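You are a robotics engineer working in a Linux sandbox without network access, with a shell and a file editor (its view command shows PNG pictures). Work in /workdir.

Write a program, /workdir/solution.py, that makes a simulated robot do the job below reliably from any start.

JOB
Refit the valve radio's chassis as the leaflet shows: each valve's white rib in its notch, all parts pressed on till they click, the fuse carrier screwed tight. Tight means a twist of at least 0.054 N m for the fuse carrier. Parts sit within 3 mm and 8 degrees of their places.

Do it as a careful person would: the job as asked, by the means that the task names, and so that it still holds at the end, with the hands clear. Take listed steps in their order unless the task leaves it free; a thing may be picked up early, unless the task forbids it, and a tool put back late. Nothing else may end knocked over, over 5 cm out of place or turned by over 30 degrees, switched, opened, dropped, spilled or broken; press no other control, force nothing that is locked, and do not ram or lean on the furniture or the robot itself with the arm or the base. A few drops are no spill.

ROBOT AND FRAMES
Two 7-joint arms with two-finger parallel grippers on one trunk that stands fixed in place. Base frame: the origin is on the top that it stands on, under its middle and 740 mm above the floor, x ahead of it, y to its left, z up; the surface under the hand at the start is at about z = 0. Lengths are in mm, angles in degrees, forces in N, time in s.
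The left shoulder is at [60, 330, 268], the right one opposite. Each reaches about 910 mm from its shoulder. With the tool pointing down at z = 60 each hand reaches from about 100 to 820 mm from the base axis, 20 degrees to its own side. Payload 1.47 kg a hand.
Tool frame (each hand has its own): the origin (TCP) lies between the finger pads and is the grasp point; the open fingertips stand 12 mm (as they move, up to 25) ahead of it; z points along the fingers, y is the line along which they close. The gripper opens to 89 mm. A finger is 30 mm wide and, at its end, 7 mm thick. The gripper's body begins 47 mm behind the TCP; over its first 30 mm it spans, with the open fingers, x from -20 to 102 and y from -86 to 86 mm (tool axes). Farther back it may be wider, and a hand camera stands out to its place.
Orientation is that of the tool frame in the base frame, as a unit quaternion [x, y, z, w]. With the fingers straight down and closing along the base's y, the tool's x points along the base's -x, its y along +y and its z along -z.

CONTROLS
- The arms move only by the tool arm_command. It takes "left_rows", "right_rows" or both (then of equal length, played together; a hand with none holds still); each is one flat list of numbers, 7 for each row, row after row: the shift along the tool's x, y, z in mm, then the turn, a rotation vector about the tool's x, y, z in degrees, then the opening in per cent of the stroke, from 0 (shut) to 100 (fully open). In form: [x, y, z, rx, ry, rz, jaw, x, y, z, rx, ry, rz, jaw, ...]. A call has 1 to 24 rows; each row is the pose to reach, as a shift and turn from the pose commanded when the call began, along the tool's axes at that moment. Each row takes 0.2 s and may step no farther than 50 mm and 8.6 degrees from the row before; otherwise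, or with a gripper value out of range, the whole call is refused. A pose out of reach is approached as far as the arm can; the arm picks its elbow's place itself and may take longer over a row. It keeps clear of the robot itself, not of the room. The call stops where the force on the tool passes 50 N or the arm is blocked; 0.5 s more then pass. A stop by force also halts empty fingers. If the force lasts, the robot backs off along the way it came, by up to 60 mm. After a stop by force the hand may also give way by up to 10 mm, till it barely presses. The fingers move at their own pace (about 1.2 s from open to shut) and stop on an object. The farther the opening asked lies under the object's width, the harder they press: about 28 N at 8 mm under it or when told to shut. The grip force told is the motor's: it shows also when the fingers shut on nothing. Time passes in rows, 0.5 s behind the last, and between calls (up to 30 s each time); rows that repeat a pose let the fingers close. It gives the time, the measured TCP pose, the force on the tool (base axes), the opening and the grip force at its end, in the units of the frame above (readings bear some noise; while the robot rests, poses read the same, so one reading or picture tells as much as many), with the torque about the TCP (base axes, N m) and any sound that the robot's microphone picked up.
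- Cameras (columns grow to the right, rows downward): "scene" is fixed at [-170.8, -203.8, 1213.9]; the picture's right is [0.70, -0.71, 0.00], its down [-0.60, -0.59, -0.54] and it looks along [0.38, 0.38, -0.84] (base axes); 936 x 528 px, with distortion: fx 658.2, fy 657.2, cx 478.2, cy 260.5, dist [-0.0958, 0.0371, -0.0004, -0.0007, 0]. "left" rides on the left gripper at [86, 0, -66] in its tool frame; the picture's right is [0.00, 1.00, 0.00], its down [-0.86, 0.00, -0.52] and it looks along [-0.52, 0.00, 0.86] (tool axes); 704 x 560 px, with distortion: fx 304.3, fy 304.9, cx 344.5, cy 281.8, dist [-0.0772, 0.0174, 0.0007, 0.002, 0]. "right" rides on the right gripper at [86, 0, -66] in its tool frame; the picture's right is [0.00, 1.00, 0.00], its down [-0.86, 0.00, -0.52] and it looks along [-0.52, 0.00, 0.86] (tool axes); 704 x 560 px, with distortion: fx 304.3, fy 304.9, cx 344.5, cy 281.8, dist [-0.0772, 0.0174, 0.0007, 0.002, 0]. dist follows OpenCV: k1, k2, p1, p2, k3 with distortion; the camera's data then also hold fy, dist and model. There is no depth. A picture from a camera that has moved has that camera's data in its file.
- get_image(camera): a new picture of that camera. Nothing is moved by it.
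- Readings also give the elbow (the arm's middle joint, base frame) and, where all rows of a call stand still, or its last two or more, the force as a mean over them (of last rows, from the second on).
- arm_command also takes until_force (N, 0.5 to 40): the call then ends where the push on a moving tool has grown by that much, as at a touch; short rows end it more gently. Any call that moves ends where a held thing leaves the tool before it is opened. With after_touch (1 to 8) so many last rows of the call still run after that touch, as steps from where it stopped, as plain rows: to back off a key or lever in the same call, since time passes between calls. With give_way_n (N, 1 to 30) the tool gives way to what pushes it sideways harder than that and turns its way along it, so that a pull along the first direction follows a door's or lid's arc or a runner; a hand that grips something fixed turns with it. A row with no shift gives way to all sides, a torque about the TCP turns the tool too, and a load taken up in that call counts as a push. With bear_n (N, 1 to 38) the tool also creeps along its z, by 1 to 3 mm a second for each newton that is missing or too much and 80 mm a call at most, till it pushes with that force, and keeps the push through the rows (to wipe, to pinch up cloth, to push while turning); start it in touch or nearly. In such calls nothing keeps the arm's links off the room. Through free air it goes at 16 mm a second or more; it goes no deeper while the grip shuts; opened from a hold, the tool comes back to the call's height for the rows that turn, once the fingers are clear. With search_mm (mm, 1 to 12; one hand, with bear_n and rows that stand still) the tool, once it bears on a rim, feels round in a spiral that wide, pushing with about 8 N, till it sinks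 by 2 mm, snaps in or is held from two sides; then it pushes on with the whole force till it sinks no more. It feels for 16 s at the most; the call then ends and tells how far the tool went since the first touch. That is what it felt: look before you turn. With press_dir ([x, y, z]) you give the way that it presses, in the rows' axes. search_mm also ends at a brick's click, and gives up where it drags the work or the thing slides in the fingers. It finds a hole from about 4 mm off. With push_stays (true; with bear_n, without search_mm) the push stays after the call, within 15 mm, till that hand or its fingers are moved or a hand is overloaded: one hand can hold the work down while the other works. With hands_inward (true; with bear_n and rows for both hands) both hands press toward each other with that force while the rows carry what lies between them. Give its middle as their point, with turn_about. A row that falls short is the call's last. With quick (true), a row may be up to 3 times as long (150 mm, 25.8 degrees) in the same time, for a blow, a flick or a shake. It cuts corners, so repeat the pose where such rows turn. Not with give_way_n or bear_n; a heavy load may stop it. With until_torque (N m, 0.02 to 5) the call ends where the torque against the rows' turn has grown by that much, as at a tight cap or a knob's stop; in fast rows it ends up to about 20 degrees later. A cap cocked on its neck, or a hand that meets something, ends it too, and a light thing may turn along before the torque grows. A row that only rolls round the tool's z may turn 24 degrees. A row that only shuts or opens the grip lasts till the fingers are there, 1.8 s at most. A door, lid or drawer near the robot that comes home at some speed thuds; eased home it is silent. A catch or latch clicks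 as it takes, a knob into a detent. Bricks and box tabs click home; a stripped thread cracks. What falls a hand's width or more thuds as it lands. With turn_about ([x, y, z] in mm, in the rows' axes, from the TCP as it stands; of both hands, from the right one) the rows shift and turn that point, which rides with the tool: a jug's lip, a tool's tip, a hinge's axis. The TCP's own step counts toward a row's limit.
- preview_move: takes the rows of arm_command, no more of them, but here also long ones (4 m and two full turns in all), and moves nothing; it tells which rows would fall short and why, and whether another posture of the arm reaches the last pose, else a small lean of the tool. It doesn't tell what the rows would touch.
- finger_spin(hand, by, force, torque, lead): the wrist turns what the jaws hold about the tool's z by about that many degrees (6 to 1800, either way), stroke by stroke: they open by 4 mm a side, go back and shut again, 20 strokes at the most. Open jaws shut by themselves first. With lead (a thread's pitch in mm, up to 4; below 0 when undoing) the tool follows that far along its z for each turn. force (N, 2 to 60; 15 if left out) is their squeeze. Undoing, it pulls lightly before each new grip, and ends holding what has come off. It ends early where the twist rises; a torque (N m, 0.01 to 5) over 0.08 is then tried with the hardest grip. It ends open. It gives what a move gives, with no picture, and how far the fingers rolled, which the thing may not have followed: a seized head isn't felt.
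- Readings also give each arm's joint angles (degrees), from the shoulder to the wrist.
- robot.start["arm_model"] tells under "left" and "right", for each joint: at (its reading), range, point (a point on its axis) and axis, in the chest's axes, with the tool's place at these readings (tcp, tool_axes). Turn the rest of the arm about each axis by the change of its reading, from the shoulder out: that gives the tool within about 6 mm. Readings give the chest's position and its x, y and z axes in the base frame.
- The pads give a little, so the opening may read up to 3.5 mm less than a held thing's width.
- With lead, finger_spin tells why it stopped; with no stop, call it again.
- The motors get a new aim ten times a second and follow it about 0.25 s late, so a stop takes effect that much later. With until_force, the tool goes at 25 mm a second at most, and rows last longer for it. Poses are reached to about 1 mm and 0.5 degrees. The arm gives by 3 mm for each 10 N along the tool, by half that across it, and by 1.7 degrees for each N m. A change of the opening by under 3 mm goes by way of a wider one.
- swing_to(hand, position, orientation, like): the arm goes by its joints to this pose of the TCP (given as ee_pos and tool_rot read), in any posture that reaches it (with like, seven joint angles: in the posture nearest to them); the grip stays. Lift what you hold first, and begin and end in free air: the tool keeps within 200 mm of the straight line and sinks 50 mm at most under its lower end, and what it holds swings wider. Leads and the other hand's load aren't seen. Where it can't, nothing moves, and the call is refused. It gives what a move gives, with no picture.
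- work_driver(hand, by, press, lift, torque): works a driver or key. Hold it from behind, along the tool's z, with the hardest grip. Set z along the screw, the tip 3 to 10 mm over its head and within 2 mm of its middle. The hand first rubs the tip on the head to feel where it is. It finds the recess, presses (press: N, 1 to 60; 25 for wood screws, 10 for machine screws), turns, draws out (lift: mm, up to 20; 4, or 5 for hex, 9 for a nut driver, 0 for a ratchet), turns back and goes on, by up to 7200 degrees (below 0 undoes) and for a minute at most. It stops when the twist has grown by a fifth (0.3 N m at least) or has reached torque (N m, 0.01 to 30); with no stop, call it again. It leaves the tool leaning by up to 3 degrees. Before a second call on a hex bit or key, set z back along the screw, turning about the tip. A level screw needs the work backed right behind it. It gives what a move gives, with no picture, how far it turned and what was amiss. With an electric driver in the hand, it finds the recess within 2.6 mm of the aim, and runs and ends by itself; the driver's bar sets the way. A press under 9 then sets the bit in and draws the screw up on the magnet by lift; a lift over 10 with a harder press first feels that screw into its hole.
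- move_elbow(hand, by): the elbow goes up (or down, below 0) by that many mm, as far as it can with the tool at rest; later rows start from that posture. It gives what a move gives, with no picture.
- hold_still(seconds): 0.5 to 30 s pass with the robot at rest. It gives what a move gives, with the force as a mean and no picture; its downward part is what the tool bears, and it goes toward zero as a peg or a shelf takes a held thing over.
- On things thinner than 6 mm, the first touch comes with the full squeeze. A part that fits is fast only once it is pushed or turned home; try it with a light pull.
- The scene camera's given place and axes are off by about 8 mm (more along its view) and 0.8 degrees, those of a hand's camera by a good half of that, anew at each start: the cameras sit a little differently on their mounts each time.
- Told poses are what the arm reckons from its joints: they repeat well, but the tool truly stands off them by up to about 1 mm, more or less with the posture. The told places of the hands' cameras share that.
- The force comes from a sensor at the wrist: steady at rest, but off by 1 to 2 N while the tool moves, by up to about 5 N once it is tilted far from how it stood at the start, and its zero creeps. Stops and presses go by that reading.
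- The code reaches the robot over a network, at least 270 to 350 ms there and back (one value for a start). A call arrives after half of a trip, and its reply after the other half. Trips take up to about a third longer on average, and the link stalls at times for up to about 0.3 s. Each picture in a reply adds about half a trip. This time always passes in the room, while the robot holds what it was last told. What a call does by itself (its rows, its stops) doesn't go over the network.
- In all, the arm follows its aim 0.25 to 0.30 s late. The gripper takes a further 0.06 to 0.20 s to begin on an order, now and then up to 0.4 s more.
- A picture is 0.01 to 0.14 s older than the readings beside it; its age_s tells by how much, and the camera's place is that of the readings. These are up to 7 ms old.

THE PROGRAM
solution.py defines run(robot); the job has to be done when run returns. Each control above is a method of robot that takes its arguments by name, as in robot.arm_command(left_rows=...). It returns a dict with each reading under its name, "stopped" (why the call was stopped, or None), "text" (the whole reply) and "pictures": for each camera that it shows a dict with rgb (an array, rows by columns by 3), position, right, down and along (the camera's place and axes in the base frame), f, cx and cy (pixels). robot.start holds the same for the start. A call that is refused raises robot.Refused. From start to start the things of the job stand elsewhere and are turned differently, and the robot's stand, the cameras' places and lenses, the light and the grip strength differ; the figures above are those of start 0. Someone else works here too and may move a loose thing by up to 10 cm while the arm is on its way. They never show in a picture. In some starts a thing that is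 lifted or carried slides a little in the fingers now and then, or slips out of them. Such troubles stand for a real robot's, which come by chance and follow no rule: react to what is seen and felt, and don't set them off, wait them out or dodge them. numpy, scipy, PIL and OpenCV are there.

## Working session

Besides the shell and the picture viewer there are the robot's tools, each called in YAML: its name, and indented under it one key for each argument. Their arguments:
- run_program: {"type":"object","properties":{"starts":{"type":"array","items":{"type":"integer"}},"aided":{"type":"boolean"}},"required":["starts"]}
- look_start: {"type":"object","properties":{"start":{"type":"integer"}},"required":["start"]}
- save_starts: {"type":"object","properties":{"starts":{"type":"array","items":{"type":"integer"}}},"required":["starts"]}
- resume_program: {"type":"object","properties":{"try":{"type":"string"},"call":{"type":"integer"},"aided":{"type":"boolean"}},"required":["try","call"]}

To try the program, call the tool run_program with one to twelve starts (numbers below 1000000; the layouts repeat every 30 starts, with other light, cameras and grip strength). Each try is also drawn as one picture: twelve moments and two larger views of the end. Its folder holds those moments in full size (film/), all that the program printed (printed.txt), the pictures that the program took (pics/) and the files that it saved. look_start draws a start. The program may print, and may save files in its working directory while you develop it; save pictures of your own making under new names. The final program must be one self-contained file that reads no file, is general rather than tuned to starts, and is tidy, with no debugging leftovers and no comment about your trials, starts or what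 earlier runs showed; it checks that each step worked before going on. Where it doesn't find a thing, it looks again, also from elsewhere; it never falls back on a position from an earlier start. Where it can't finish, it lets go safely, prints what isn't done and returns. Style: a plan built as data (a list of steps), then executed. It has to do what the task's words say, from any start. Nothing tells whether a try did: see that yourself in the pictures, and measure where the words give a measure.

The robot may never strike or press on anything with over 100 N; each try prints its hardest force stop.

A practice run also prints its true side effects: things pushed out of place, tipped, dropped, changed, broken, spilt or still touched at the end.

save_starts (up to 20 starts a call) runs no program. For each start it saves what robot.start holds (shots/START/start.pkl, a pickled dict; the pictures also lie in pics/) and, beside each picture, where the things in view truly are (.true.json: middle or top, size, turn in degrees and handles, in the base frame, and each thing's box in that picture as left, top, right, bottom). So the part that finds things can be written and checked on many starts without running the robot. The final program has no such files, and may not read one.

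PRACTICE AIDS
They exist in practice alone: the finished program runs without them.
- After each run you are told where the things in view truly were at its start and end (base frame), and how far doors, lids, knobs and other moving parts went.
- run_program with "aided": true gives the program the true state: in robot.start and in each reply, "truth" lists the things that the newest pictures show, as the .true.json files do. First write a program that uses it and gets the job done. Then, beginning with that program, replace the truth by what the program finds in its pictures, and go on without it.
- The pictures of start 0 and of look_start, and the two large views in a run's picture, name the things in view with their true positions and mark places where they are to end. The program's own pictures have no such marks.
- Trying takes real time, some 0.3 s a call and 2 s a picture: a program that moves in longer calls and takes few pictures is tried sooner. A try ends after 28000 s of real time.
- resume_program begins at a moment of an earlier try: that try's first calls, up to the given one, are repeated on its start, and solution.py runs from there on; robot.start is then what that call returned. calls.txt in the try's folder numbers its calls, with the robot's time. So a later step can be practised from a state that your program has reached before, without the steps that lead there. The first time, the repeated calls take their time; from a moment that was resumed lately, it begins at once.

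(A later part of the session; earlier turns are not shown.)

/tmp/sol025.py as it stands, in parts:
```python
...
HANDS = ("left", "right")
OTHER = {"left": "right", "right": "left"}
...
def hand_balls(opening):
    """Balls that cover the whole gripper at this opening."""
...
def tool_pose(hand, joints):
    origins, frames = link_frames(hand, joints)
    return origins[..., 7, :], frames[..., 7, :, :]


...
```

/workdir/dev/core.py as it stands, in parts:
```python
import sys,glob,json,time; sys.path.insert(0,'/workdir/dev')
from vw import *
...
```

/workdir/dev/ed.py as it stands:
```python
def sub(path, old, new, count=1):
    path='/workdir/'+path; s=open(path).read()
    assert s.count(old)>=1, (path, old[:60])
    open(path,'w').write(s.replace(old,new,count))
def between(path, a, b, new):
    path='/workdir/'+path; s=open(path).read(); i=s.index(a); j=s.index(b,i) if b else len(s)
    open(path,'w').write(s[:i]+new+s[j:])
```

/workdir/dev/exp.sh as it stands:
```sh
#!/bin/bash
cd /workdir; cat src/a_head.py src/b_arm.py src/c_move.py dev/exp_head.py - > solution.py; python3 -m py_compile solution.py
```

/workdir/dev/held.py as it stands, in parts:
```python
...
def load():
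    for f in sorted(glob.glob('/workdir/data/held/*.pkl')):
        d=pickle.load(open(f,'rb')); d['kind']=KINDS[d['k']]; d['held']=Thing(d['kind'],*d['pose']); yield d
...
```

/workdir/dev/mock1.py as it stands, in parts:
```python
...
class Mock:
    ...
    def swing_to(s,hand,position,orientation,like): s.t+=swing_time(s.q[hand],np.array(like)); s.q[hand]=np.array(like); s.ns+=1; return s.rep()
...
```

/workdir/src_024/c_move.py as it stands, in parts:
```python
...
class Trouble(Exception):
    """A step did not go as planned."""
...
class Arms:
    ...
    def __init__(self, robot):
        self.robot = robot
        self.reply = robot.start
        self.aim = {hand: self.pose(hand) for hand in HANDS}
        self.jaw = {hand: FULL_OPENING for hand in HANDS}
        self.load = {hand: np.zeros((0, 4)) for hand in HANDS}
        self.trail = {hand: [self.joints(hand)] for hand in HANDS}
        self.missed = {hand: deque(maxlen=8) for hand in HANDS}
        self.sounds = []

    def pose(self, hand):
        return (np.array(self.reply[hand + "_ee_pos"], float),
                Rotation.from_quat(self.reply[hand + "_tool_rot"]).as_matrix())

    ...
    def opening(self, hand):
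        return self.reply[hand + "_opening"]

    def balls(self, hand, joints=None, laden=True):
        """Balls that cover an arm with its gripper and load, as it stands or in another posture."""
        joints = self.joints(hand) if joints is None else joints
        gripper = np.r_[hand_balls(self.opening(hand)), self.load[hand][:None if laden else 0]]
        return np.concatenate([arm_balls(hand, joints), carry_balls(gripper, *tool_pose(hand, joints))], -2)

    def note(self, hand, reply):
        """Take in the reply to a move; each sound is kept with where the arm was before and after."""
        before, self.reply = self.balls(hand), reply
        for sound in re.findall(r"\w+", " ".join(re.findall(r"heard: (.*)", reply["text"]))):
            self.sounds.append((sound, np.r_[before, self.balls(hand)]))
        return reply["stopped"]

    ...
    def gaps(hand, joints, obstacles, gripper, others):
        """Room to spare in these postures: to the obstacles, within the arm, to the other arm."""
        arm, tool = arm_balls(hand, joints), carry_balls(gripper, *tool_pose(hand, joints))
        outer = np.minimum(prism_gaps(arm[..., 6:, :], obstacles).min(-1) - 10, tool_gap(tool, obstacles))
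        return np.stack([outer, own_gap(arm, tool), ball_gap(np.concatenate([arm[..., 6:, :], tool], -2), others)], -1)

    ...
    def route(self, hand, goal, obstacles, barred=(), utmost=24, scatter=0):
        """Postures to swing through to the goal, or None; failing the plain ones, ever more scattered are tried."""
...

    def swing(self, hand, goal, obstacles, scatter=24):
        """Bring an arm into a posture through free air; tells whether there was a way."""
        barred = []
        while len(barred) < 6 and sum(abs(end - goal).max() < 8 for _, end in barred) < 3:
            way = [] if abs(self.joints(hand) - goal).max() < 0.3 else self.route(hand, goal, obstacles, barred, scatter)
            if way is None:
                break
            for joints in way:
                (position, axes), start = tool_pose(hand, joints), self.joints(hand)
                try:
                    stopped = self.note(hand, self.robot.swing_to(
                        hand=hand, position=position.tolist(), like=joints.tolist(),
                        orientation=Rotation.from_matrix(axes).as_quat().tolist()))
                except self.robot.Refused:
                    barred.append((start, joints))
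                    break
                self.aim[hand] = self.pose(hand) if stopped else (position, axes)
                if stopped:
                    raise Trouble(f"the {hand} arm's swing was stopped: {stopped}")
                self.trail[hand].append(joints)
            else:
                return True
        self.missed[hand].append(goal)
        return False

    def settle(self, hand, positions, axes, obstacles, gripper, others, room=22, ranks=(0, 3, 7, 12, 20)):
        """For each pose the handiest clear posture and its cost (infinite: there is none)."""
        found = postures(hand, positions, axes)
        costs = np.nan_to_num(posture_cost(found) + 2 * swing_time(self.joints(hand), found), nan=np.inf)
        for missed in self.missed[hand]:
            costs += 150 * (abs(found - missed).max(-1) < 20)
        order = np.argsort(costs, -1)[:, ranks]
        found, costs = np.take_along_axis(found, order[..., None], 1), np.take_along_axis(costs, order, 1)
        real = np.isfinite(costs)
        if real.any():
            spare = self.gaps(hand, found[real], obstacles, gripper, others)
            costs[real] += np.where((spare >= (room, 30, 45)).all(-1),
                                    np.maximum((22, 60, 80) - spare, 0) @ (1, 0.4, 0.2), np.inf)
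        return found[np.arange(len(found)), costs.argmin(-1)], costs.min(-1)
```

```bash
cd /workdir; cat src/k_job.py src/x_plan.py; head -c 600 src/y_net.py; cat dev/harness.py dev/build.sh
```

```text
# ---------------------------------------------------------------- handling the parts

class Fitter:
    """Carries out the steps: picks a part up, brings it to its place, makes it fast and checks it."""

    SQUEEZE = 12        # how far under a part's width the fingers are told to close
    SLIDE = 26          # how far a part may have slid down between them
    CREDIT = 0.6        # the weight of a valve's turn as seen in the hand, against that seen on the table

    def __init__(self, robot):
        self.robot, self.arms = robot, Arms(robot)
        self.bench = Bench(self.arms)
        self.planner = Planner(self.arms, self.bench)
        self.scout = Scout(self.arms, self.bench, self.planner)
        self.hand = self.part = self.grip = self.way_up = None
        self.fast = False

    def held(self):
        return self.grip.part(self.part.kind, *self.arms.pose(self.hand))

    def hold(self, part, grip):
        """Note what the hand holds; the swings allow for its sliding."""
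        self.clicked()
        self.part, self.grip, self.fast = part, grip, False
        self.arms.load[self.hand] = np.zeros((0, 4))
        if part:
            load = grip.part(part.kind, np.zeros(3), np.eye(3))
            self.arms.load[self.hand] = np.r_[load.balls(), load.balls()[:1] - np.r_[15 * load.axes[:, 2], 0]]

    def clicked(self):
        """Whether the held part has clicked home; a pop that is not its own is that of a part beside it."""
        while self.arms.sounds:
            sound, balls = self.arms.sounds.pop(0)
            if sound == "snap":
                self.fast = self.part is not None
            elif sound == "pop" and self.fast:
                self.fast = False
            elif sound == "pop":
                self.bench.loosen(balls)
        return self.fast

    def check_grip(self):
        if self.arms.opening(self.hand) < self.arms.jaw[self.hand] + 2.5:
            name = self.part.kind.name
            self.hold(None, None)
            raise Trouble(f"the {name} has slipped out of the fingers")

    def hover(self, position, stop):
        """Swing to the stop above a tool position."""
        if not self.scout.go(self.hand, stop.joints):
            raise Trouble(f"the {self.hand} arm finds no clear way")
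        self.way_up = position[2] + stop.lift[2], stop.lift

    def rise(self):
        """Back into free air, the way the hand came down."""
        if self.way_up is not None:
            (level, lift), position = self.way_up, self.arms.aim[self.hand][0]
            self.way_up = None
            if position[2] < level - 2:
                self.arms.move(self.hand, position + lift * (level - position[2]) / lift[2], step=20)
        self.clicked()

    def let_go(self, place):
        """Open the fingers; the part counts as loose in that place till it is known to be fast."""
        self.bench.loose.append(Thing(place.kind, place.foot, place.axes, 3, 2, misfits=self.part.misfits))
        opening = self.grip.width + 2 * FINGER_ROOM
        self.hold(None, None)
        self.arms.move(self.hand, jaw=opening)

    def close_in(self, thing, grip, stop):
        """Bring the open fingers round a loose part, looking at it from above and again from near."""
        arms, bench, planned = self.arms, self.bench, grip.tool(thing)
        thing.failed.append((self.hand, planned[1]))
        self.hover(planned[0], stop)
        arms.move(self.hand, jaw=grip.width + 2 * FINGER_ROOM, dwell=2)
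        tips = carry_balls(hand_balls(grip.width), *planned)[len(BODY_BALLS):] @ (0, 0, 1, -1)
        near = min(thing.prism().top - tips.min() + 8, stop.lift[2])
        for height, pace in ((near, {"step": 15, "dwell": 1}), (0, {"step": 4, "until_force": 4})):
            plain, shown = bench.look(self.hand).support(thing)
            if thing.seen != bench.looks and (height or thing not in bench.loose or plain * (1 - shown) > 0.2):
                thing.trust -= 1
                raise Trouble(f"the {thing.kind.name} is not seen where it was")
            position, axes = grip.tool(thing)
            if (length(position - planned[0]) > 12 or length(spin_of(axes.T @ planned[1])) > 20
                    or tool_gap(carry_balls(squeezed(grip.width), position, axes), bench.obstacles(but=thing)) < -1):
                thing.failed.pop()
                raise Trouble(f"things round the {thing.kind.name} are not as they were")
            if arms.move(self.hand, position + height * stop.lift / stop.lift[2], axes, **pace):
                raise Trouble(f"the hand does not get down to the {thing.kind.name}")

    def pick(self, thing, hand, grip, stop):
        """Grip a loose part and lift it."""
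        arms, self.hand = self.arms, hand
        self.close_in(thing, grip, stop)
        position = (arms.pose(hand)[0] - thing.foot) @ thing.axes
        position -= grip.axes[:, 1] * (position @ grip.axes[:, 1])
        arms.move(hand, jaw=grip.width - self.SQUEEZE)
        if not -4 < (closed := arms.opening(hand)) - grip.width < 2.5:
            arms.move(hand, jaw=grip.width + 2 * FINGER_ROOM)
            raise Trouble(f"the fingers closed to {closed} mm, not on the {thing.kind.name}")
        self.bench.loose.remove(thing)
        self.hold(thing, grip._replace(position=position))
        self.fast = True    # a part taken from its socket may pop as it comes up
        self.rise()
        self.fast = False
        self.check_grip()

    def bring(self, target, stop):
        """Carry the held part over a target and look at that."""
        self.hover(self.grip.tool(target)[0], stop)
        self.check_grip()
        return self.bench.look(self.hand, self.held())

    def lower(self, target, entry):
        """Let the held part down on a target till it touches."""
        position, axes = self.grip.tool(target)
        stopped = (self.arms.move(self.hand, position + (entry + 4) * UP, axes, step=5, until_force=4)
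                   or self.arms.move(self.hand, position - 18 * UP, axes, step=2.5, until_force=4))
        self.check_grip()
        if stopped == FELL_SHORT or self.short_of(target) > entry + self.SLIDE:
            raise Trouble(f"the {target.kind.name} does not get down to its place")

    def short_of(self, target):
        return self.held().foot[2] - target.foot[2]

    def set_down(self, near):
        """Put the held part on a free spot that the given hand reaches well, or else back where it was."""
        part = self.part
        spots = [spot for spot in self.planner.spots(self.hand, near) if length(spot - part.foot) > 40]
        for spot in spots[:12] + [part.foot * (1, 1, 0)] + self.planner.spots(self.hand, self.hand)[:12]:
            way = self.planner.resting(self.hand, self.grip, part.kind, spot)
            if way is None or not self.scout.go(self.hand, way[1].joints):
                continue
            target = way[0]
            self.bring(*way)
            if self.planner.clearance(self.grip.turned([0]), target, UP[None]) > 0:
                self.lower(target, 4)
                self.let_go(target)
                self.rise()
                self.bench.look(self.hand)
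                return
        raise Trouble(f"there is no free spot for the {part.kind.name}")

    def fit(self, step, turned, stop):
        """Bring the held part over its place and make it fast there."""
        bench, yaw = self.bench, bearing(turned.axes[:, 0]) - self.bench.chassis.yaw
        sighting = self.bring(turned, stop)
        if sighting.chassis_due > 100 and not sighting.chassis_found:
            self.rise()
            self.scout.find_chassis([])
            raise Trouble("the chassis was not seen where it had been")
        target = Thing(step.kind, sighting.as_told(bench.chassis.place(step.seat)), turn(2, bench.chassis.yaw + yaw))
        self.grip = self.grip.turned(-self.CREDIT * sighting.twisted)
        if sighting.twisted and self.planner.clearance(self.grip.turned([0]), target, UP[None]) < 0:
            raise Trouble(f"the {step.kind.name} has turned in the fingers")
        self.lower(target, step.kind.entry)
        if not step.finish(self, target):
            self.part.misfits.append(step)
            self.rise()
            return
        bench.loose = [thing for thing in bench.loose if not thing.overlaps(target)]
        bench.fitted.append(step)
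        self.rise()
        bench.look(self.hand)

    def feel(self, force):
        """Bear down, feeling round for the socket."""
        down = -self.arms.aim[self.hand][1][2]
        self.arms.move(self.hand, dwell=3, bear_n=force, press_dir=down.tolist(), search_mm=3)
        self.check_grip()

    def press(self, target):
        """Work a part into its socket till it clicks, and let go."""
        touch = self.short_of(target)
        for force in (8, 10) if target.kind.keyed else (8, 10, 12):
            if not self.clicked():
                self.feel(force)
        if self.clicked():
            self.let_go(target)
        elif target.kind.keyed or self.short_of(target) > max(touch - 3, 3) or not self.press_top(target):
            raise Trouble(f"the {target.kind.name} does not click home")
        return True

    def press_top(self, target):
        """Let go of a part that sticks in its socket and push on its top with shut fingers; tells whether it clicked."""
        arms, hand, way_up = self.arms, self.hand, self.way_up
        tips = carry_balls(hand_balls(0), np.zeros(3), arms.aim[hand][1])
        tip = tips[tips[:, 2] < tips[:, 2].min() + 1].mean(0)
        top = target.foot + (target.kind.height + tip[3]) * UP - tip[:3]
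        self.let_go(target)
        self.rise()
        self.way_up = way_up
        arms.move(hand, jaw=0)
        arms.move(hand, top + (target.kind.entry + 3) * UP, step=5, until_force=4)
        for force in (12, 22):
            arms.move(hand, top - 10 * UP, step=1.5, until_force=force)
            if any(sound == "snap" for sound, _ in arms.sounds):
                return True
        return False

    def cover(self, target):
        """Slip a can over a valve and let go if it clicks; each can clicks in just one of the places."""
        fitted = len(self.bench.fitted)
        for force in (6, 8, 8):
            if not self.clicked() and self.short_of(target) > 2.5:
                self.feel(force)
        if not self.clicked() and self.short_of(target) <= 2.5:
            self.arms.move(self.hand, self.arms.aim[self.hand][0] - 6 * UP, step=1.5, until_force=7)
        clicked = self.clicked()
        if len(self.bench.fitted) < fitted:
            raise Trouble("the valve under the can has come loose")
        if clicked:
            self.let_go(target)
        elif self.short_of(target) > 2.5:
            raise Trouble(f"the {target.kind.name} does not go down over its valve")
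        return clicked

    def screw(self, target):
        """Drop the carrier into its holder and turn it till it is tight."""
        arms, hand = self.arms, self.hand
        for force in (6, 6):
            if self.short_of(target) > 4.5:
                self.feel(force)
        if self.short_of(target) > 4.5:
            raise Trouble(f"the {target.kind.name} does not enter its holder")
        tight = False
        for _ in range(4):
            arms.note(hand, self.robot.finger_spin(hand=hand, by=360, force=22, torque=0.09, lead=1.0))
            arms.aim[hand] = arms.pose(hand)
            tight = "rose to the torque" in arms.reply["text"]
            if tight or arms.reply["stopped"]:
                break
        self.let_go(target)
        if not tight:
            raise Trouble(f"the {target.kind.name} does not get tight")
        return True

    def fetch(self, places):
        """Get a part for one of these like places into a hand that can fit it, or do one thing toward that."""
        planner, kind = self.planner, places[0].kind
        stock = self.scout.find(kind, len(places))
        if not stock:
            raise Trouble(f"no {kind.name} is to be seen")
        for thing in stock:
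            if all(step in thing.misfits for step in places):
                thing.misfits.clear()
        pitches = (0,) if places[0].finish is Fitter.screw else PITCHES
        for thing in stock:
            if thing.standing and (not kind.keyed or self.scout.find_rib(thing)):
                target = self.bench.seated(next(step for step in places if step not in thing.misfits))
                if way := planner.fetching(thing, target, pitches, self.scout.busy):
                    return self.pick(thing, *way)
        if stock[0] not in self.bench.loose:
            return None
        for group in (lambda: stock, lambda: planner.hindrances(stock[0], self.scout.busy)):
            for thing in group():
                if way := planner.shifting(thing, self.scout.busy):
                    self.pick(thing, *way)
                    return self.set_down(self.nearer(places[0]))
        raise Trouble(f"no hand can get at the {kind.name}")

    def nearer(self, step):
        return min(HANDS, key=lambda hand: length(self.bench.chassis.place(step.seat) - SHOULDER[hand]))

    def advance(self, places):
        """One go at filling one of these like places."""
        if self.part:
            self.set_down(self.nearer(places[0]))
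        self.fetch(places)
        for step in places:
            if self.part and step not in self.part.misfits:
                way = self.planner.putting(self.hand, self.grip, self.bench.seated(step), like_turns(step.kind))
                if way:
                    self.fit(step, *way)

    def wind_up(self):
        """Put down what is still held and take both hands away."""
        self.rise()
        if self.part:
            self.set_down(self.hand)
        for hand in HANDS:
            self.scout.park(hand)


# ---------------------------------------------------------------- the plan

# A step: the kind of part, the place of its foot in the chassis' frame, and how it is made fast.
Step = namedtuple("Step", "kind seat finish")
PLAN = [
    Step(KNOB, (5, -80, 47.6), Fitter.press),
    Step(KNOB, (69, -80, 47.6), Fitter.press),
    Step(KNOB, (133, -80, 47.6), Fitter.press),
    Step(COILS[0], (-58, -62, 45), Fitter.press),
    Step(COILS[1], (-103, -62, 45), Fitter.press),
    Step(COILS[2], (-148, -62, 45), Fitter.press),
    Step(FUSE, (146, 76, 85), Fitter.screw),
    Step(LINK, (109, 76, 82), Fitter.press),
    Step(CAPACITOR, (-12, 75, 45), Fitter.press),
    Step(CAPACITOR, (45, 75, 45), Fitter.press),
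    Step(FILTER, (-75, 12, 45), Fitter.press),
    Step(FILTER, (45, 12, 45), Fitter.press),
    Step(BLUE, (105, 12, 45), Fitter.press),
    Step(GOLD, (-15, 12, 45), Fitter.press),
    Step(RED, (-135, 12, 45), Fitter.press),
    Step(SILVER, (-72, 75, 45), Fitter.press),
    Step(BLACK, (-135, 75, 45), Fitter.press),
    Step(CAN, (-135, 12, 45), Fitter.cover),
    Step(CAN, (-15, 12, 45), Fitter.cover),
    Step(CAN, (105, 12, 45), Fitter.cover),
]
PATIENCE = 14       # goes in a row that fit no further part, before the job is given up


def open_steps(fitter):
    return [step for step in PLAN if step not in fitter.bench.fitted]


def attempt(fitter, action, *arguments):
    """Run an action; after a trouble, tell of it and bring the hand back up."""
    try:
        action(*arguments)
        return True
    except (Trouble, fitter.robot.Refused) as trouble:
        print("trouble:", trouble)
        fitter.rise()
        return False


def execute(fitter):
    """Work through the plan in its order; places for like parts are filled in any order."""
    goes, fewest = 0, len(PLAN)
    while goes < PATIENCE and (steps := open_steps(fitter)):
        attempt(fitter, fitter.advance, [step for step in steps if step.kind is steps[0].kind])
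        left = len(open_steps(fitter))
        goes, fewest = 0 if left < fewest else goes + 1, min(left, fewest)


def run(robot):
    fitter = Fitter(robot)
    if any(attempt(fitter, fitter.scout.survey) for _ in range(3)):
        execute(fitter)
    any(attempt(fitter, fitter.wind_up) for _ in range(3))
    for step in open_steps(fitter):
        print(f"not done: the {step.kind.name} at {step.seat[:2]} on the chassis")
    print(f"{len(fitter.bench.fitted)} of {len(PLAN)} parts are fitted")


# ---------------------------------------------------------------- the network's layers: taps, inputs, outputs; its weights

NETWORK_SHAPE = {
    "stem": (1, 48, 16), "e1": (9, 16, 16), "d2": (1, 64, 24), "e2": (9, 24, 24),
    "d3": (1, 96, 32), "e3": (9, 32, 32), "d4": (1, 128, 44), "e4": (9, 44, 44),
    "f4": (9, 44, 44), "u3": (1, 44, 32), "g3": (9, 32, 32), "u2": (1, 32, 24),
    "g2": (9, 24, 24), "u1": (1, 24, 16), "g1": (9, 16, 16), "out": (1, 16, 18)}
NETWORK = """
cmV|AdC;zFb{_Oy*IMhopXdF)z0Ya2WNR?Ol6CeuyN%kKCnhsE41pv-nSdc7R6&IdgaRr!1!1UENQespe}poFp$r9a84XxiZA-SLgoG&x36l~g1D-8eQ}

# ================================================================ DEV HARNESS
import os, pickle, time
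np.set_printoptions(precision=1, suppress=True, linewidth=200, floatmode='fixed')
LOG = open('log.txt', 'w'); REC = open('rec.pkl', 'wb')
def log(*a): print(*a, file=LOG, flush=True)
_print = print
def print(*a, **k):
    if k: return _print(*a, **k)
    _print(*a, file=LOG, flush=True)
    if not str(a[0]).startswith('trouble') or len(SAID) < 12: SAID.append(1); _print(*a)
SAID = []
class Spy:
    def __init__(s, r): s.r = r; s.start = r.start; s.Refused = r.Refused; s.n = 0; s.truth = r.start.get('truth'); s.t = 0
    def __getattr__(s, name):
        def f(**kw):
            try: o = getattr(s.r, name)(**kw)
            except s.r.Refused as e: log('   REFUSED', name, str(e)[:150]); s.n += REFUSALS_COUNT; raise
            s.n += 1
            if name == 'get_image': s.truth = o.get('truth'); s.pic = {k: v for k, v in o['pictures'][kw['camera']].items() if k != 'rgb'}; return o
            h = kw.get('hand') or ('left' if 'left_rows' in kw else 'right'); s.t = o['time']
            ex = [l[:400 if name == 'finger_spin' else 110].replace('tool went since the first touch', 'went') for l in o['text'].split('\n') if l and not re.match(r'(time|left_|right_|chest|head pan|(left|right) joints allow|stopped in|truth)', l)]
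            if name == 'swing_to' and abs(np.array(o[h + '_joint angles']) - kw['like']).max() > 20: ex.append('DEVIATES %s' % (np.array(o[h + '_joint angles']) - kw['like']))
            log('  ', s.n, name[:5], h[0], o['time'], {k: v for k, v in kw.items() if not k.endswith('rows') and k not in ('position', 'orientation', 'like', 'hand', 'press_dir')} or '', np.array(o[h + '_ee_pos']), 'F', np.array(o[h + '_wrist_force']), 'M', *o[h + '_moment'], 'o', o[h + '_opening'], o[h + '_finger_force'], re.sub(r'.*hand\): ', '', o['stopped'] or '').replace('the force on the tool changed by as much as was asked', 'TOUCH')[:150 if name == 'finger_spin' else 40], *ex)
            return o
        return f
REFUSALS_COUNT = 1; MOVES = []
def truths(spy):
    T = spy.truth; T = (T['things'] if isinstance(T, dict) else T) or []
    return T
def true_near(spy, kind, middle):
    c = [t for t in truths(spy) if kind.name.endswith(t['name'].replace(' wave', ''))]
    return min(c, key=lambda t: length(np.array(t['centre']) - middle)) if c else None
def describe(spy, thing, frame=np.eye(3)):
    t = true_near(spy, thing.kind, thing.middle)
    if t is None: return 'no truth'
    y = '' if not thing.kind.symmetry else 'yaw %.1f' % wrap(t['yaw'] - 90 * (thing.kind.symmetry == 1) - bearing(thing.axes[:, 0]), 360 / thing.kind.symmetry)
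    return '%s %s tilt %s' % ((np.array(t['centre']) - thing.middle) @ frame, y, t.get('tilt'))
def instrument(F):
    spy, b = F.robot, F.bench; look = b.look; F.target = None
    def look2(hand, *a, **k):
        t0 = time.process_time(); s = look(hand, *a, **k); A = F.arms; extra = ''; R = A.pose(hand)[1]; R = turn(2, bearing(R[:, 1]) - 90)
        if F.part: extra = 'held true-est(tool) ' + describe(spy, F.held(), R) + (' twisted %.1f' % s.twisted if s.twisted else '')
        elif F.target is not None: extra = 'target true-est ' + describe(spy, F.target, R) + ' doubt %.1f trust %.1f%s' % (F.target.doubt, F.target.trust, '' if F.target.seen == b.looks else ' UNSEEN')
        log('  ', spy.n, 'look', hand[0], 'chassis %d/%d' % (s.chassis_found, s.chassis_due), s.as_told(b.chassis.place((0, 0, 45))) - b.chassis.place((0, 0, 45)) if s.chassis_found else '', extra, 'cpu %.1f' % (time.process_time() - t0))
        pickle.dump(dict(call=spy.n, hand=hand, pic=spy.pic, truth=truths(spy), joints={h: A.joints(h) for h in HANDS}, opening={h: A.opening(h) for h in HANDS}, tcp=A.pose(hand), eye=s.true_eye, told_eye=(s.view.position, s.view.axes), found=s.chassis_found, state=b.chassis.state.copy(), leaflet=b.leaflet,
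                         fitted=[(KINDS.index(st.kind), st.seat) for st in b.fitted], held=F.part and (KINDS.index(F.part.kind), F.held().foot, F.held().axes), loose=[(KINDS.index(t.kind), t.foot, t.axes, t.trust, t.doubt, t.seen == b.looks) for t in b.loose], phase=F.phase), REC); REC.flush()
        return s
    b.look = look2; F.phase = 'survey'; mv = F.arms.move
    def move(hand, position=None, axes=None, **k):
        r = mv(hand, position, axes, **k)
        if position is not None and not r: MOVES.append((spy.n, hand, F.phase, F.arms.aim[hand], F.arms.pose(hand), F.arms.joints(hand), k))
        return r
    F.arms.move = move
    def wrapm(name, before):
        m = getattr(F, name)
        def g(*a, **k):
            F.phase = name; before(*a, **k)
            try: return m(*a, **k)
            finally: F.target = None; F.phase = 'other'
        setattr(F, name, g)
    def bp(thing, hand, grip, stop): F.target = thing; log('== pick', thing.kind.name, hand, thing.foot, 'pitch %.0f' % np.degrees(np.arccos(min(1, -grip.axes[2, 2]))), 'cost %.0f' % stop.cost, 'standing' if thing.standing else 'LYING')
    def bf(step, *a): F.target = b.seated(step); log('== fit', step.kind.name, F.target.foot, 'tcp z %.1f' % F.grip.tool(F.target)[0][2])
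    wrapm('pick', bp); wrapm('fit', bf); wrapm('set_down', lambda *a: log('== set down'))
    sv = F.scout.survey
    def survey():
        sv(); log('SURVEY', spy.t, 'chassis', b.chassis.state[12:], 'leaflet', np.array(b.leaflet), 'edges', b.edges, b.edge_found, 'stock', ''.join(str(len(b.stock(k))) for k in KINDS), 'cpu %.0f' % time.process_time())
    F.scout.survey = survey
_execute = execute
def execute(fitter):
    for _ in range(3):
        _execute(fitter)
        if not open_steps(fitter): break
        step = open_steps(fitter)[0]; print('GIVEN UP', step.kind.name, step.seat); PLAN.remove(step)
_loosen = Bench.loosen
def _loosen2(self, balls):
    before = list(self.fitted); _loosen(self, balls); print('POP', [s.kind.name for s in before if s not in self.fitted])
Bench.loosen = _loosen2
_init, _run = Fitter.__init__, run
def _init2(self, robot): _init(self, robot); instrument(self)
Fitter.__init__ = _init2
def run(robot):
    spy = Spy(robot)
    try: _run(spy)
    finally: print('time', spy.t, 'cpu %.0f' % time.process_time()); log('END', spy.t); pickle.dump(MOVES, open('moves.pkl', 'wb'))
#!/bin/bash
# build.sh [dev extra.py]
cd /workdir; cat src/[a-y]_*.py > solution.py
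if [ "$1" = dev ]; then cat dev/harness.py $2 >> solution.py; fi
python3 -m py_compile solution.py && wc -c solution.py
```

```bash
cd /workdir; cat dev/lg.sh dev/t62.py; grep -n "swing" runs/025_start268/log.txt | grep -i "force\|block\|stop" | cut -c1-260 | head -20; cat runs/025_start268/printed.txt | cut -c1-200; grep -h DEVIATES runs/025_*/log.txt | wc -l
```

```text
#!/bin/bash
# lg.sh run pattern before after [maxcount]
grep -m${5:-1} -B$3 -A$4 -- "$2" /workdir/runs/$1/log.txt | sed 's/ M [-0-9. ]* o / o /; s/true-est//; s/; the commanded pose.*th//; s/it sank and bears again, or is held from/SANK/; s/ cpu [0-9.]*//; s/until_force/uf/; s/  */ /g' | cut -c1-${W:-170}
from replay import *
from mock1 import Mock
run='025_start268'
M=pickle.load(open(f'/workdir/runs/{run}/moves.pkl','rb')); R=recs(run); r=[x for x in R if x['call']==108][0]; r0=[x for x in R if x['call']<101][-1];  r6=[x for x in R if x['call']==106][0]
m=Mock(28); job=Fitter(m); b=job.bench; b.chassis.state=r['state']; b.leaflet=r['leaflet']; b.edges=np.array([731,532.]); b.edge_found=True
b.loose=[Thing(KINDS[k],f,A) for k,f,A,*_ in r['loose']]; b.fitted=[Step(KINDS[k],s,None) for k,s in r['fitted']]
A=job.arms
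def show(W):
  if W is None: return print(None)
  W=np.r_[[A.joints('left')],W]
  for a,c in zip(W[:-1],W[1:]):
    sh=np.linspace(0,1,9)[:,None]; way=(1-sh)*a+sh*c; B=arm_balls('left',way)
    print(c,tool_pose('left',c)[0],'\n     max y',(B[...,1]+B[...,3]).max(-1).round(),'\n     tcp',tool_pose('left',way)[0][:4].round().tolist())
m.q['left']=r0['joints']['left']; m.q['right']=r['joints']['right']; A.reply=m.rep(); print(m.q['left'], r6['joints']['left'])
W=A.route('left',r6['joints']['left'],b.airspace()); show(W)
A.trail['left']+=list(W)
m.q['left']=[x for x in M if x[0]==111][0][5]; m.op['left']=21.2; job.arms.reply=m.rep()
th=min(b.stock(COILS[0]),key=lambda t:t.foot[0]); p,Rm=[x for x in M if x[0]==109][0][4]
grip=Grip((p-th.foot)@th.axes,th.axes.T@Rm,21); job.hand='left'; b.loose.remove(th); job.hold(th,grip)
way=job.planner.putting('left',grip,b.seated(PLAN[3]),like_turns(th.kind)); goal=way[1].joints; print('goal',goal)
show(A.route('left',goal,b.airspace()))
print('----')
q=np.array([132.7, -54.5, -14.9, 152.6, -9.2, 81.9, -79.5]); g=q-[62.0,-41.1,-9.6,31.6,-17.3,-19.0,82.5]; s0=q-.21*(g-q)
sh=np.linspace(0,1,11)[:,None]; way=(1-sh)*s0+sh*g
gr=np.r_[hand_balls(21.2),A.load['left']]
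print(A.gaps('left',way,b.airspace(),gr,A.balls('right')).T)
m.q['left']=q; A.reply=m.rep()
way=job.planner.resting('left',grip,th.kind,np.array([571.,388,0])); show(A.route('left',way[1].joints,b.airspace()))
120:   114 swing l 270.4  [  2.2 123.2 237.9] F [-0.3  0.2 -0.4] M -0.03 -0.05 0.01 o 21.2 27.5 the arm was blocked (upper arm on someth the left upper arm leant on something, up to 50 N hardest press of base, trunk or arm so far: 35 N stops so far: 1 stopped 
121:trouble: the left arm's swing was stopped: stopped (left hand): the arm was blocked (upper arm on something outside); the commanded pose is now the measured one
123:   115 swing l 272.8  [-65.0 155.7 236.9] F [-0.3  0.0 -0.3] M -0.01 -0.06 0.01 o 21.2 27.6  the left upper arm leant on something, up to 15 N hardest press of base, trunk or arm so far: 35 N stops so far: 1
124:   116 swing l 274.9  [-32.6 129.1 254.2] F [-0.1  0.1 -0.3] M -0.03 -0.02 0.01 o 21.2 28.0 the arm was blocked (upper arm on someth the left upper arm leant on something, up to 127 N hardest press of base, trunk or arm so far: 109 N stops so far: 2 stoppe
125:trouble: the left arm's swing was stopped: stopped (left hand): the arm was blocked (upper arm on something outside); the commanded pose is now the measured one
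127:   117 swing l 277.5  [-64.6 155.0 237.4] F [-0.4  0.1 -0.1] M -0.03 -0.07 0.01 o 21.2 27.8  the left upper arm leant on something, up to 16 N hardest press of base, trunk or arm so far: 109 N stops so far: 2
128:   118 swing l 279.3  [-31.5 129.1 253.2] F [-0.1  0.0 -0.4] M -0.02 -0.03 -0.01 o 21.2 28.3 the arm was blocked (upper arm on someth the left upper arm leant on something, up to 47 N hardest press of base, trunk or arm so far: 109 N stops so far: 3 stoppe
129:trouble: the left arm's swing was stopped: stopped (left hand): the arm was blocked (upper arm on something outside); the commanded pose is now the measured one
131:   119 swing l 282.0  [-64.9 155.8 237.9] F [-0.1 -0.1 -0.1] M 0.02 -0.03 0.0 o 21.2 28.0  the left upper arm leant on something, up to 11 N hardest press of base, trunk or arm so far: 109 N stops so far: 3
132:   120 swing l 283.8  [-30.2 129.4 253.0] F [-0.2 -0.2 -0.4] M 0.0 -0.03 0.0 o 21.2 28.2 the arm was blocked (upper arm on someth the left upper arm leant on something, up to 38 N hardest press of base, trunk or arm so far: 109 N stops so far: 4 stopped (l
133:trouble: the left arm's swing was stopped: stopped (left hand): the arm was blocked (upper arm on something outside); the commanded pose is now the measured one
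135:   121 swing l 286.3  [-64.9 155.3 237.1] F [-0.3  0.1 -0.2] M -0.02 -0.06 0.0 o 21.2 27.9  hardest press of base, trunk or arm so far: 109 N stops so far: 4
136:   122 swing l 288.1  [-31.3 128.9 253.4] F [-0.2  0.3 -0.6] M -0.05 -0.03 0.01 o 21.2 28.1 the arm was blocked (upper arm on someth the left upper arm leant on something, up to 41 N hardest press of base, trunk or arm so far: 109 N stops so far: 5 stopped
137:trouble: the left arm's swing was stopped: stopped (left hand): the arm was blocked (upper arm on something outside); the commanded pose is now the measured one
139:   123 swing l 290.9  [-65.0 155.2 237.0] F [-0.2  0.0 -0.4] M 0.0 -0.05 0.0 o 21.2 28.0  the left upper arm leant on something, up to 11 N hardest press of base, trunk or arm so far: 109 N stops so far: 5
140:   124 swing l 292.8  [-30.6 129.3 254.0] F [-0.4  0.1 -0.5] M -0.03 -0.08 0.0 o 21.2 27.2 the arm was blocked (upper arm on someth the left upper arm leant on something, up to 41 N hardest press of base, trunk or arm so far: 109 N stops so far: 6 stopped 
141:trouble: the left arm's swing was stopped: stopped (left hand): the arm was blocked (upper arm on something outside); the commanded pose is now the measured one
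143:   125 swing l 295.3  [-65.0 155.4 237.2] F [-0.2  0.1 -0.6] M -0.01 -0.04 0.01 o 21.2 27.8  hardest press of base, trunk or arm so far: 109 N stops so far: 6
144:   126 swing l 297.9  [-32.2 128.2 254.0] F [-0.3  0.2 -0.4] M -0.04 -0.06 0.0 o 21.2 27.0 the arm was blocked (upper arm on someth the left upper arm leant on something, up to 123 N hardest press of base, trunk or arm so far: 109 N stops so far: 7 stopped
145:trouble: the left arm's swing was stopped: stopped (left hand): the arm was blocked (upper arm on something outside); the commanded pose is now the measured one
trouble: the left arm's swing was stopped: stopped (left hand): the arm was blocked (upper arm on something outside); the commanded pose is now the measured one
trouble: the left arm's swing was stopped: stopped (left hand): the arm was blocked (upper arm on something outside); the commanded pose is now the measured one
trouble: the left arm's swing was stopped: stopped (left hand): the arm was blocked (upper arm on something outside); the commanded pose is now the measured one
trouble: the left arm's swing was stopped: stopped (left hand): the arm was blocked (upper arm on something outside); the commanded pose is now the measured one
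trouble: the left arm's swing was stopped: stopped (left hand): the arm was blocked (upper arm on something outside); the commanded pose is now the measured one
trouble: the left arm's swing was stopped: stopped (left hand): the arm was blocked (upper arm on something outside); the commanded pose is now the measured one
trouble: the left arm's swing was stopped: stopped (left hand): the arm was blocked (upper arm on something outside); the commanded pose is now the measured one
trouble: the purple coil is not seen where it was
POP ['red valve']
trouble: the valve under the can has come loose
20 of 20 parts are fitted
time 1260.0 cpu 126
11
```

```bash
cd /workdir; cat dev/mock1.py; head -c 1500 runs/025_start268/calls.txt; cat dev/room.json | head -c 1500
```

```text
"""kinematic mock with true things: feasibility of the plan on all layouts"""
from labels import *
class Mock:
    class Refused(Exception): pass
    def __init__(s,n):
        s.start=pickle.load(open(f'/workdir/shots/{n}/start.pkl','rb')); s.q={h:np.array(s.start[h+'_joint angles']) for h in HANDS}; s.t=0; s.ns=0; s.op={h:88.8 for h in HANDS}; s.job=None
    def rep(s,text=''):
        r={'text':text,'stopped':None,'time':s.t}
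        for h in HANDS:
            p,R=tool_pose(h,s.q[h]); r.update({h+'_ee_pos':p,h+'_tool_rot':Rotation.from_matrix(R).as_quat(),h+'_joint angles':s.q[h],h+'_opening':s.op[h],h+'_wrist_force':[0,0,0],h+'_moment':[0,0,0]})
        return r
    def swing_to(s,hand,position,orientation,like): s.t+=swing_time(s.q[hand],np.array(like)); s.q[hand]=np.array(like); s.ns+=1; return s.rep()
    def finger_spin(s,**k): s.t+=8; return s.rep('rose to the torque')
    def arm_command(s,**k):
        h='left' if 'left_rows' in k else 'right'; rows=np.reshape(k[h+'_rows'],(-1,7)); s.t+=.85+.2*len(rows); p,R=tool_pose(h,s.q[h])
        stop=None; text=''; d=R@rows[-1,:3]
        if k.get('until_force') and s.job.part and s.floor is not None:
            gap=s.job.held().foot[2]-s.floor
            if gap+d[2]<0: d=d*gap/-d[2]; stop='touch'; text='heard: snap'
        if length(d)>1e-6:
            q=glide(h,s.q[h],d)[-1]
            if np.isnan(q).any(): print('   glide fails',p.round(),d.round())
            else: s.q[h]=q
        o=rows[-1,6]*.888
        if abs(s.op[h]-o-12)>.01: s.op[h]=o+12 if abs(s.op[h]-o-22)<.01 and s.job.way_up is not None and length(rows[-1,:3])<1e-6 and len(rows)==1 else o
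        return {**s.rep(text),'stopped':stop}
def fake(job,n):
    b=job.bench; b.chassis.state=CAL[n]['state'].copy(); r=ROOM[str(n)]; b.leaflet=r['leaf']; b.edges=np.array([r['back'],r['edge']]); b.edge_found=True; b.covered[:]=1
    b.loose=[Thing(k,f,A,1,3) for k,f,A in static_things(n)]
    class S:
        chassis_found=chassis_due=100; twisted=0
        support=staticmethod(lambda t:(1,1))
        as_told=staticmethod(lambda p:p)
    def look(hand,held=None):
        b.looks+=1; job.robot.t+=.6
        for t in b.loose: t.seen=b.looks
        return S
    b.look=look; job.scout.find_rib=lambda t:True
def trial(n,change=None,plan=None):
    t=time.time(); m=Mock(n); job=m.job=Fitter(m); fake(job,n); log=[]; pick=job.pick; sd=job.set_down; lower=job.lower; m.floor=None
    job.scout.find=lambda kind,count:job.bench.stock(kind)[:count]
    def p2(th,h,g,st): log.append(h[0]+('%d'%round(np.degrees(np.arccos(-g.axes[2,2].clip(-1,1)))) if g.axes[2,2]>-.99 else '')+('[%.0f]'%bearing(g.position+g.axes@CAMERA) if th.kind.keyed else '')); return pick(th,h,g,st)
    def s2(near): log.append('<'+job.part.kind.name.split()[-2]+'>'); return sd(near)
    def l2(target,entry): m.floor=target.foot[2]; return lower(target,entry)
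    job.pick=p2; job.set_down=s2; job.lower=l2
    if change: change(job)
    execute(job); attempt(job,job.wind_up)
    print(n,len(job.bench.fitted),'cpu %.0f sim %.0f swings %d'%(time.time()-t,m.t,m.ns),' '.join(log),flush=True)
    return job
if __name__=='__main__':
  PATIENCE=5; execute.__globals__['PATIENCE']=5
  for n in map(int,sys.argv[1:]): trial(n)
1 2.1 s swing_to
2 6.0 s swing_to
3 6.5 s get_image
4 9.9 s swing_to
5 10.3 s get_image
6 13.7 s swing_to
7 14.1 s get_image
8 20.4 s swing_to
9 22.2 s swing_to
10 22.5 s get_image
11 26.9 s swing_to
12 27.3 s get_image
13 32.1 s swing_to
14 32.4 s get_image
15 38.3 s swing_to
16 38.6 s get_image
17 41.1 s swing_to
18 44.0 s swing_to
19 49.8 s swing_to
20 50.2 s get_image
21 54.2 s swing_to
22 54.6 s get_image
23 60.2 s swing_to
24 60.5 s get_image
25 64.3 s swing_to
26 64.7 s get_image
27 69.0 s swing_to
28 69.3 s get_image
29 71.9 s swing_to
30 76.4 s swing_to
31 76.8 s get_image
32 79.9 s swing_to
33 80.3 s get_image
34 84.3 s swing_to
35 89.2 s swing_to
36 89.5 s get_image
37 93.3 s swing_to
38 93.6 s get_image
39 101.5 s swing_to
40 101.9 s get_image
41 106.0 s swing_to
42 109.6 s swing_to
43 113.2 s swing_to
44 113.5 s get_image
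45 117.2 s swing_to
46 117.6 s get_image
47 120.7 s swing_to
48 124.4 s swing_to
49 124.8 s get_image
50 128.8 s swing_to
51 129.1 s get_image
52 134.7 s swing_to
53 137.0 s arm_command
54 137.3 s get_image
55 140.7 s arm_command
56 141.1 s get_image
57 144.2 s arm_command
58 145.8 s arm_command
59 148.1 s arm_command
60 150.6 s swing_to
61 152.0 s swing_to
62 152.4 s get_image
63 156.8 s arm_command
64 159.4 s arm_command
65 161.1 s arm_command
66 163.1 s arm_command
67 163.4 s get_image
68 167.3 s swing_to
69 168.8 s arm_command
70 169.2 s get_image
71 172.4 s arm_command
72 172.8 s get_image
73 175.3 s arm_command
74 176.8 s arm_command
75 17{"0": {"leaf": [519.0, 347.74368758839546, -0.5], "edge": 931.7436875883955, "back": 735.0}, "1": {"leaf": [518.0, 97.926072958782, 0.0], "edge": 677.926072958782, "back": 730.0}, "2": {"leaf": [510.0, 250.2612791289219, -1.0], "edge": 734.2612791289218, "back": 726.0}, "3": {"leaf": [510.0, 72.27616033024215, -1.5], "edge": 632.2761603302422, "back": 726.0}, "4": {"leaf": [467.0, 198.5111790999046, 0.0], "edge": 782.5111790999047, "back": 679.0}, "5": {"leaf": [452.0, 124.29860204596011, -0.5], "edge": 728.2986020459601, "back": 680.0}, "6": {"leaf": [473.0, 88.25732689736529, -1.0], "edge": 632.2573268973653, "back": 729.0}, "7": {"leaf": [453.0, 85.83023645104224, 0.0], "edge": 681.8302364510423, "back": 685.0}, "8": {"leaf": [519.0, 100.00608933113841, 0.0], "edge": 680.0060893311384, "back": 731.0}, "9": {"leaf": [492.0, 64.32908269228551, 3.0], "edge": 632.3290826922855, "back": 720.0}, "10": {"leaf": [467.0, 199.24192814242207, 0.0], "edge": 783.241928142422, "back": 683.0}, "11": {"leaf": [520.0, 47.59260718729207, -0.5], "edge": 631.5926071872921, "back": 736.0}, "12": {"leaf": [517.0, 249.27664979281923, 0.0], "edge": 833.2766497928192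, "back": 733.0}, "13": {"leaf": [468.0, 99.40999578942615, 0.0], "edge": 683.4099957894261, "back": 684.0}, "14": {"leaf": [512.0, 475.86992403039727, -3.0], "edge": 1031.8699240303972, "back": 732.0}, "15": {"leaf": [504.0, 76.72519470839899, -0.5], "edge": 632.7251947083989, "back": 732.0}, "16": {"leaf": [508.0, 40.26451827745014, 
```

```bash
cd /workdir; sed -n 108,122p runs/025_start268/log.txt | cut -c1-700; grep -h DEVIATES runs/025_*/log.txt | sed 's/.*swing/swing/; s/F \[.*DEVIATES/DEV/' | cut -c1-200; cd dev; OMP_NUM_THREADS=1 python3 t62.py 2>&1 | cut -c1-220 | tail -50
```

```text
   103 swing l 246.0  [-21.4 135.8 224.1] F [ 0.1 -0.1 -0.1] M 0.01 0.01 0.01 o 88.8 0.0 
   104 swing l 247.7  [ 55.2 195.7 174.2] F [ 0.1  0.3 -0.5] M -0.02 0.0 0.0 o 88.8 0.0 
   105 arm_c l 250.1  [ 55.8 195.0 174.8] F [-0.2  0.3 -0.3] M -0.04 -0.05 -0.03 o 30.8 0.1 
   106 look l chassis 69/94 [0.1 0.3 0.5] target true-est no truth doubt 0.9 trust 3.6 cpu 0.8
   107 arm_c l 253.9  [ 56.4 195.9  72.0] F [ 0.1 -0.3 -0.1] M 0.03 0.0 0.02 o 30.8 0.1 
   108 look l chassis 0/28  target true-est no truth doubt 0.8 trust 4.0 cpu 0.6
   109 arm_c l 257.4 {'until_force': 4} [ 56.9 196.1  43.2] F [-0.1  0.1  0.1] M -0.03 -0.02 -0.01 o 30.8 0.1 
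   110 arm_c l 259.1  [ 56.9 196.2  43.3] F [-0.1  0.2  0.0] M -0.02 -0.01 0.0 o 21.2 27.9 
   111 arm_c l 261.4  [ 56.9 196.5 174.5] F [ 0.3  0.2 -0.5] M -0.03 0.02 0.01 o 21.2 27.9 
== fit purple coil [284.3   5.2  45.3] tcp z 88.5
   112 swing l 266.9  [  2.2 142.7 228.3] F [ 0.2 -0.2 -0.5] M 0.01 0.0 0.01 o 21.2 28.0 
   113 swing l 268.6  [-21.1 135.2 224.4] F [ 0.1 -0.2 -0.6] M 0.03 0.0 0.01 o 21.2 27.8 
   114 swing l 270.4  [  2.2 123.2 237.9] F [-0.3  0.2 -0.4] M -0.03 -0.05 0.01 o 21.2 27.5 the arm was blocked (upper arm on someth the left upper arm leant on something, up to 50 N hardest press of base, trunk or arm so far: 35 N stops so far: 1 stopped (left hand): the arm was blocked (upper arm on something outside); the commanded pose is now the measu DEVIATES [ 62.2 -41.9 -11.9  33.7 -25.2 -17.5 109.1]
trouble: the left arm's swing was stopped: stopped (left hand): the arm was blocked (upper arm on something outside); the commanded pose is now the measured one
== set down
swing l 567.0  [  50.4 -179.6  188.9] DEV [-22.6  -0.0  22.7  -0.1  -0.9   0.0   0.6]
swing l 2259.1  [302.2 -63.6 187.0] DEV [-22.7   0.0  22.7   0.0  -0.6   0.0   0.5]
swing l 3339.8  [ 133.8 -145.4  162.8] DEV [-29.3   0.1  29.4  -0.2  -0.7   0.3   0.6]
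swing l 973.2  [489.2 583.0 159.8] DEV [ 36.8  -0.2 -36.9   0.0   0.8   0.1  -0.6]
swing l 270.4  [  2.2 123.2 237.9] DEV [ 62.2 -41.9 -11.9  33.7 -25.2 -17.5 109.1]
swing l 274.9  [-32.6 129.1 254.2] DEV [ 62.0 -41.1  -9.6  31.6 -17.3 -19.0  82.5]
swing l 279.3  [-31.5 129.1 253.2] DEV [ 62.6 -41.6  -9.9  31.9 -18.0 -19.0  84.0]
swing l 283.8  [-30.2 129.4 253.0] DEV [ 62.4 -41.4  -9.7  31.8 -18.2 -18.8  84.3]
swing l 288.1  [-31.3 128.9 253.4] DEV [ 62.5 -41.6  -9.8  31.9 -18.1 -19.0  84.4]
swing l 292.8  [-30.6 129.3 254.0] DEV [ 62.6 -41.4  -9.8  31.7 -18.2 -18.7  83.8]
swing l 297.9  [-32.2 128.2 254.0] DEV [ 64.8 -41.6 -11.8  31.5 -19.0 -18.7  84.1]
[-13.8 -19.9  -0.9 109.9  -0.4  90.1 -99.8] [126.9 -45.1 -13.4 161.3 -16.9  92.7 -11.4]
[ 94.79 -14.61 -39.87 140.56 -29.16  97.16  18.9 ] [266.82 225.99 189.27] 
     max y [501. 468. 477. 487. 492. 491. 484. 472. 454.] 
     tcp [[415.0, 425.0, 392.0], [409.0, 385.0, 359.0], [397.0, 347.0, 327.0], [380.0, 314.0, 297.0]]
[126.9 -45.1 -13.4 161.3 -16.9  92.7 -11.4] [ 55.71 195.03 174.55] 
     max y [454. 460. 466. 479. 492. 502. 511. 518. 522.] 
     tcp [[267.0, 226.0, 189.0], [238.0, 206.0, 187.0], [208.0, 191.0, 185.0], [178.0, 182.0, 184.0]]
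goal [ 58.91  14.     1.18 108.04  -7.4   87.21 -12.  ]
None
----
[[ 29.1   12.59   2.4   -1.26   1.51  10.28  24.37  42.85  64.58  88.27 108.19]
 [102.71 106.74 114.05 124.18 134.88 132.99 131.41 130.12 129.09 124.52 112.08]
 [332.86 305.77 278.1  250.25 223.03 197.84 176.93 163.36 160.59 171.16 191.15]]
[152.7 -54.5 -14.9 152.6  -9.2  81.9 -79.5] [-95.66 172.93 254.1 ] 
     max y [533. 526. 519. 512. 505. 497. 496. 494. 492.] 
     tcp [[-33.0, 129.0, 254.0], [-41.0, 133.0, 254.0], [-50.0, 138.0, 254.0], [-58.0, 143.0, 254.0]]
[135.44 -42.35 -11.34 112.91  -4.87 109.46 -79.42] [-32.55 129.17 454.1 ] 
     max y [492. 493. 493. 493. 493. 493. 494. 496. 497.] 
     tcp [[-96.0, 173.0, 254.0], [-90.0, 162.0, 280.0], [-83.0, 152.0, 307.0], [-75.0, 144.0, 332.0]]
[ 91.64 -19.01  -9.36  95.39 -11.33 109.44 -72.56] [160.85  21.22 465.24] 
     max y [497. 500. 501. 498. 493. 486. 476. 465. 453.] 
     tcp [[-33.0, 129.0, 454.0], [-17.0, 110.0, 457.0], [2.0, 91.0, 460.0], [22.0, 74.0, 463.0]]
[ 14.17  12.65  -2.05 102.48 -21.36  86.28 -42.38] [514.62 322.35 225.2 ] 
     max y [453. 437. 420. 412. 407. 405. 408. 416. 430.] 
     tcp [[161.0, 21.0, 465.0], [216.0, 18.0, 441.0], [274.0, 28.0, 415.0], [332.0, 50.0, 388.0]]
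[  8.98  24.78  -4.98  94.2  -22.73  79.76 -48.  ] [574.62 382.35 175.2 ] 
     max y [430. 430. 430. 431. 431. 432. 433. 434. 436.] 
     tcp [[515.0, 322.0, 225.0], [523.0, 329.0, 219.0], [531.0, 336.0, 213.0], [539.0, 343.0, 207.0]]
```

```bash
cd /workdir; cp -r src src_026; cat dev/ed.py; cat > /tmp/e1.py <<'EOF'
import sys; sys.path.insert(0,'/workdir/dev')
from ed import *
sub('src/c_move.py','''        self.missed = {hand: deque(maxlen=8) for hand in HANDS}
''','''        self.missed = {hand: deque(maxlen=8) for hand in HANDS}
        self.blocked = {hand: [] for hand in HANDS}
''')
between('src/c_move.py','    def swing(self, hand, goal','    def settle(','''    def legs(self, hand, goal, obstacles):
        """The stages of a straight swing: short ones near a wall or the robot, where a long one may bend."""
        start, gripper = self.joints(hand), np.r_[hand_balls(self.opening(hand)), self.load[hand]]
        way = np.linspace(start, goal, 2 + int(abs(goal - start).max() / 15))
        spare = self.gaps(hand, way, [each for each in obstacles if each.top > 500], gripper, self.balls(OTHER[hand]))
        tight = (spare < (60, 45, 65)).any(-1)
        return way[1:][tight[:-1] | tight[1:] | np.r_[tight[2:], True]]

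    def swing_straight(self, hand, goal, obstacles):
        start = self.joints(hand)
        for joints in self.legs(hand, goal, obstacles):
            position, axes = tool_pose(hand, joints)
            stopped = self.note(hand, self.robot.swing_to(
                hand=hand, position=position.tolist(), like=joints.tolist(),
                orientation=Rotation.from_matrix(axes).as_quat().tolist()))
            self.aim[hand] = self.pose(hand) if stopped else (position, axes)
            if stopped:
                self.blocked[hand] += [(start, goal), (self.joints(hand), goal)]
                self.missed[hand].append(goal)
                raise Trouble(f"the {hand} arm's swing was stopped: {stopped}")
        self.trail[hand].append(goal)

    def swing(self, hand, goal, obstacles, scatter=24):
        """Bring an arm into a posture through free air; tells whether there was a way."""
        refused = []
        while len(refused) < 6 and sum(abs(end - goal).max() < 8 for _, end in refused) < 3:
            way = [] if abs(self.joints(hand) - goal).max() < 0.3 else self.route(
                hand, goal, obstacles, refused + self.blocked[hand], scatter)
            if way is None:
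                break
            for joints in way:
                start = self.joints(hand)
                try:
                    self.swing_straight(hand, joints, obstacles)
                except self.robot.Refused:
                    refused += [(start, joints)] + [(self.joints(hand), joints)] * (abs(self.joints(hand) - start).max() > 8)
                    break
            else:
                return True
        self.missed[hand].append(goal)
        return False

''')
EOF
python3 /tmp/e1.py; sed -n '/def legs/,/def settle/p' src/c_move.py | tail -8; cat dev/core.py | head -30
```

```text
def sub(path, old, new, count=1):
    path='/workdir/'+path; s=open(path).read()
    assert s.count(old)>=1, (path, old[:60])
    open(path,'w').write(s.replace(old,new,count))
def between(path, a, b, new):
    path='/workdir/'+path; s=open(path).read(); i=s.index(a); j=s.index(b,i) if b else len(s)
    open(path,'w').write(s[:i]+new+s[j:])
                    refused += [(start, joints)] + [(self.joints(hand), joints)] * (abs(self.joints(hand) - start).max() > 8)
                    break
            else:
                return True
        self.missed[hand].append(goal)
        return False

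    def settle(self, hand, positions, axes, obstacles, gripper, others, room=22, ranks=(0, 3, 7, 12, 20)):
import sys,glob,json,time; sys.path.insert(0,'/workdir/dev')
from vw import *
for f in sorted(glob.glob('/workdir/src/[a-y]_*.py')): exec(compile(open(f).read(),f,'exec'))
np.set_printoptions(precision=2,suppress=True,linewidth=170)
LAY={int(k):v for k,v in json.load(open('/workdir/dev/layouts.json')).items()}
def screens(p): return np.concatenate([np.r_[arm_balls(h,p['joints'][h]),carry_balls(hand_balls(p['opening'][h]),*tool_pose(h,p['joints'][h]))] for h in HANDS])
def mkview(p): return View(p['hand'],p,screens(p))
```

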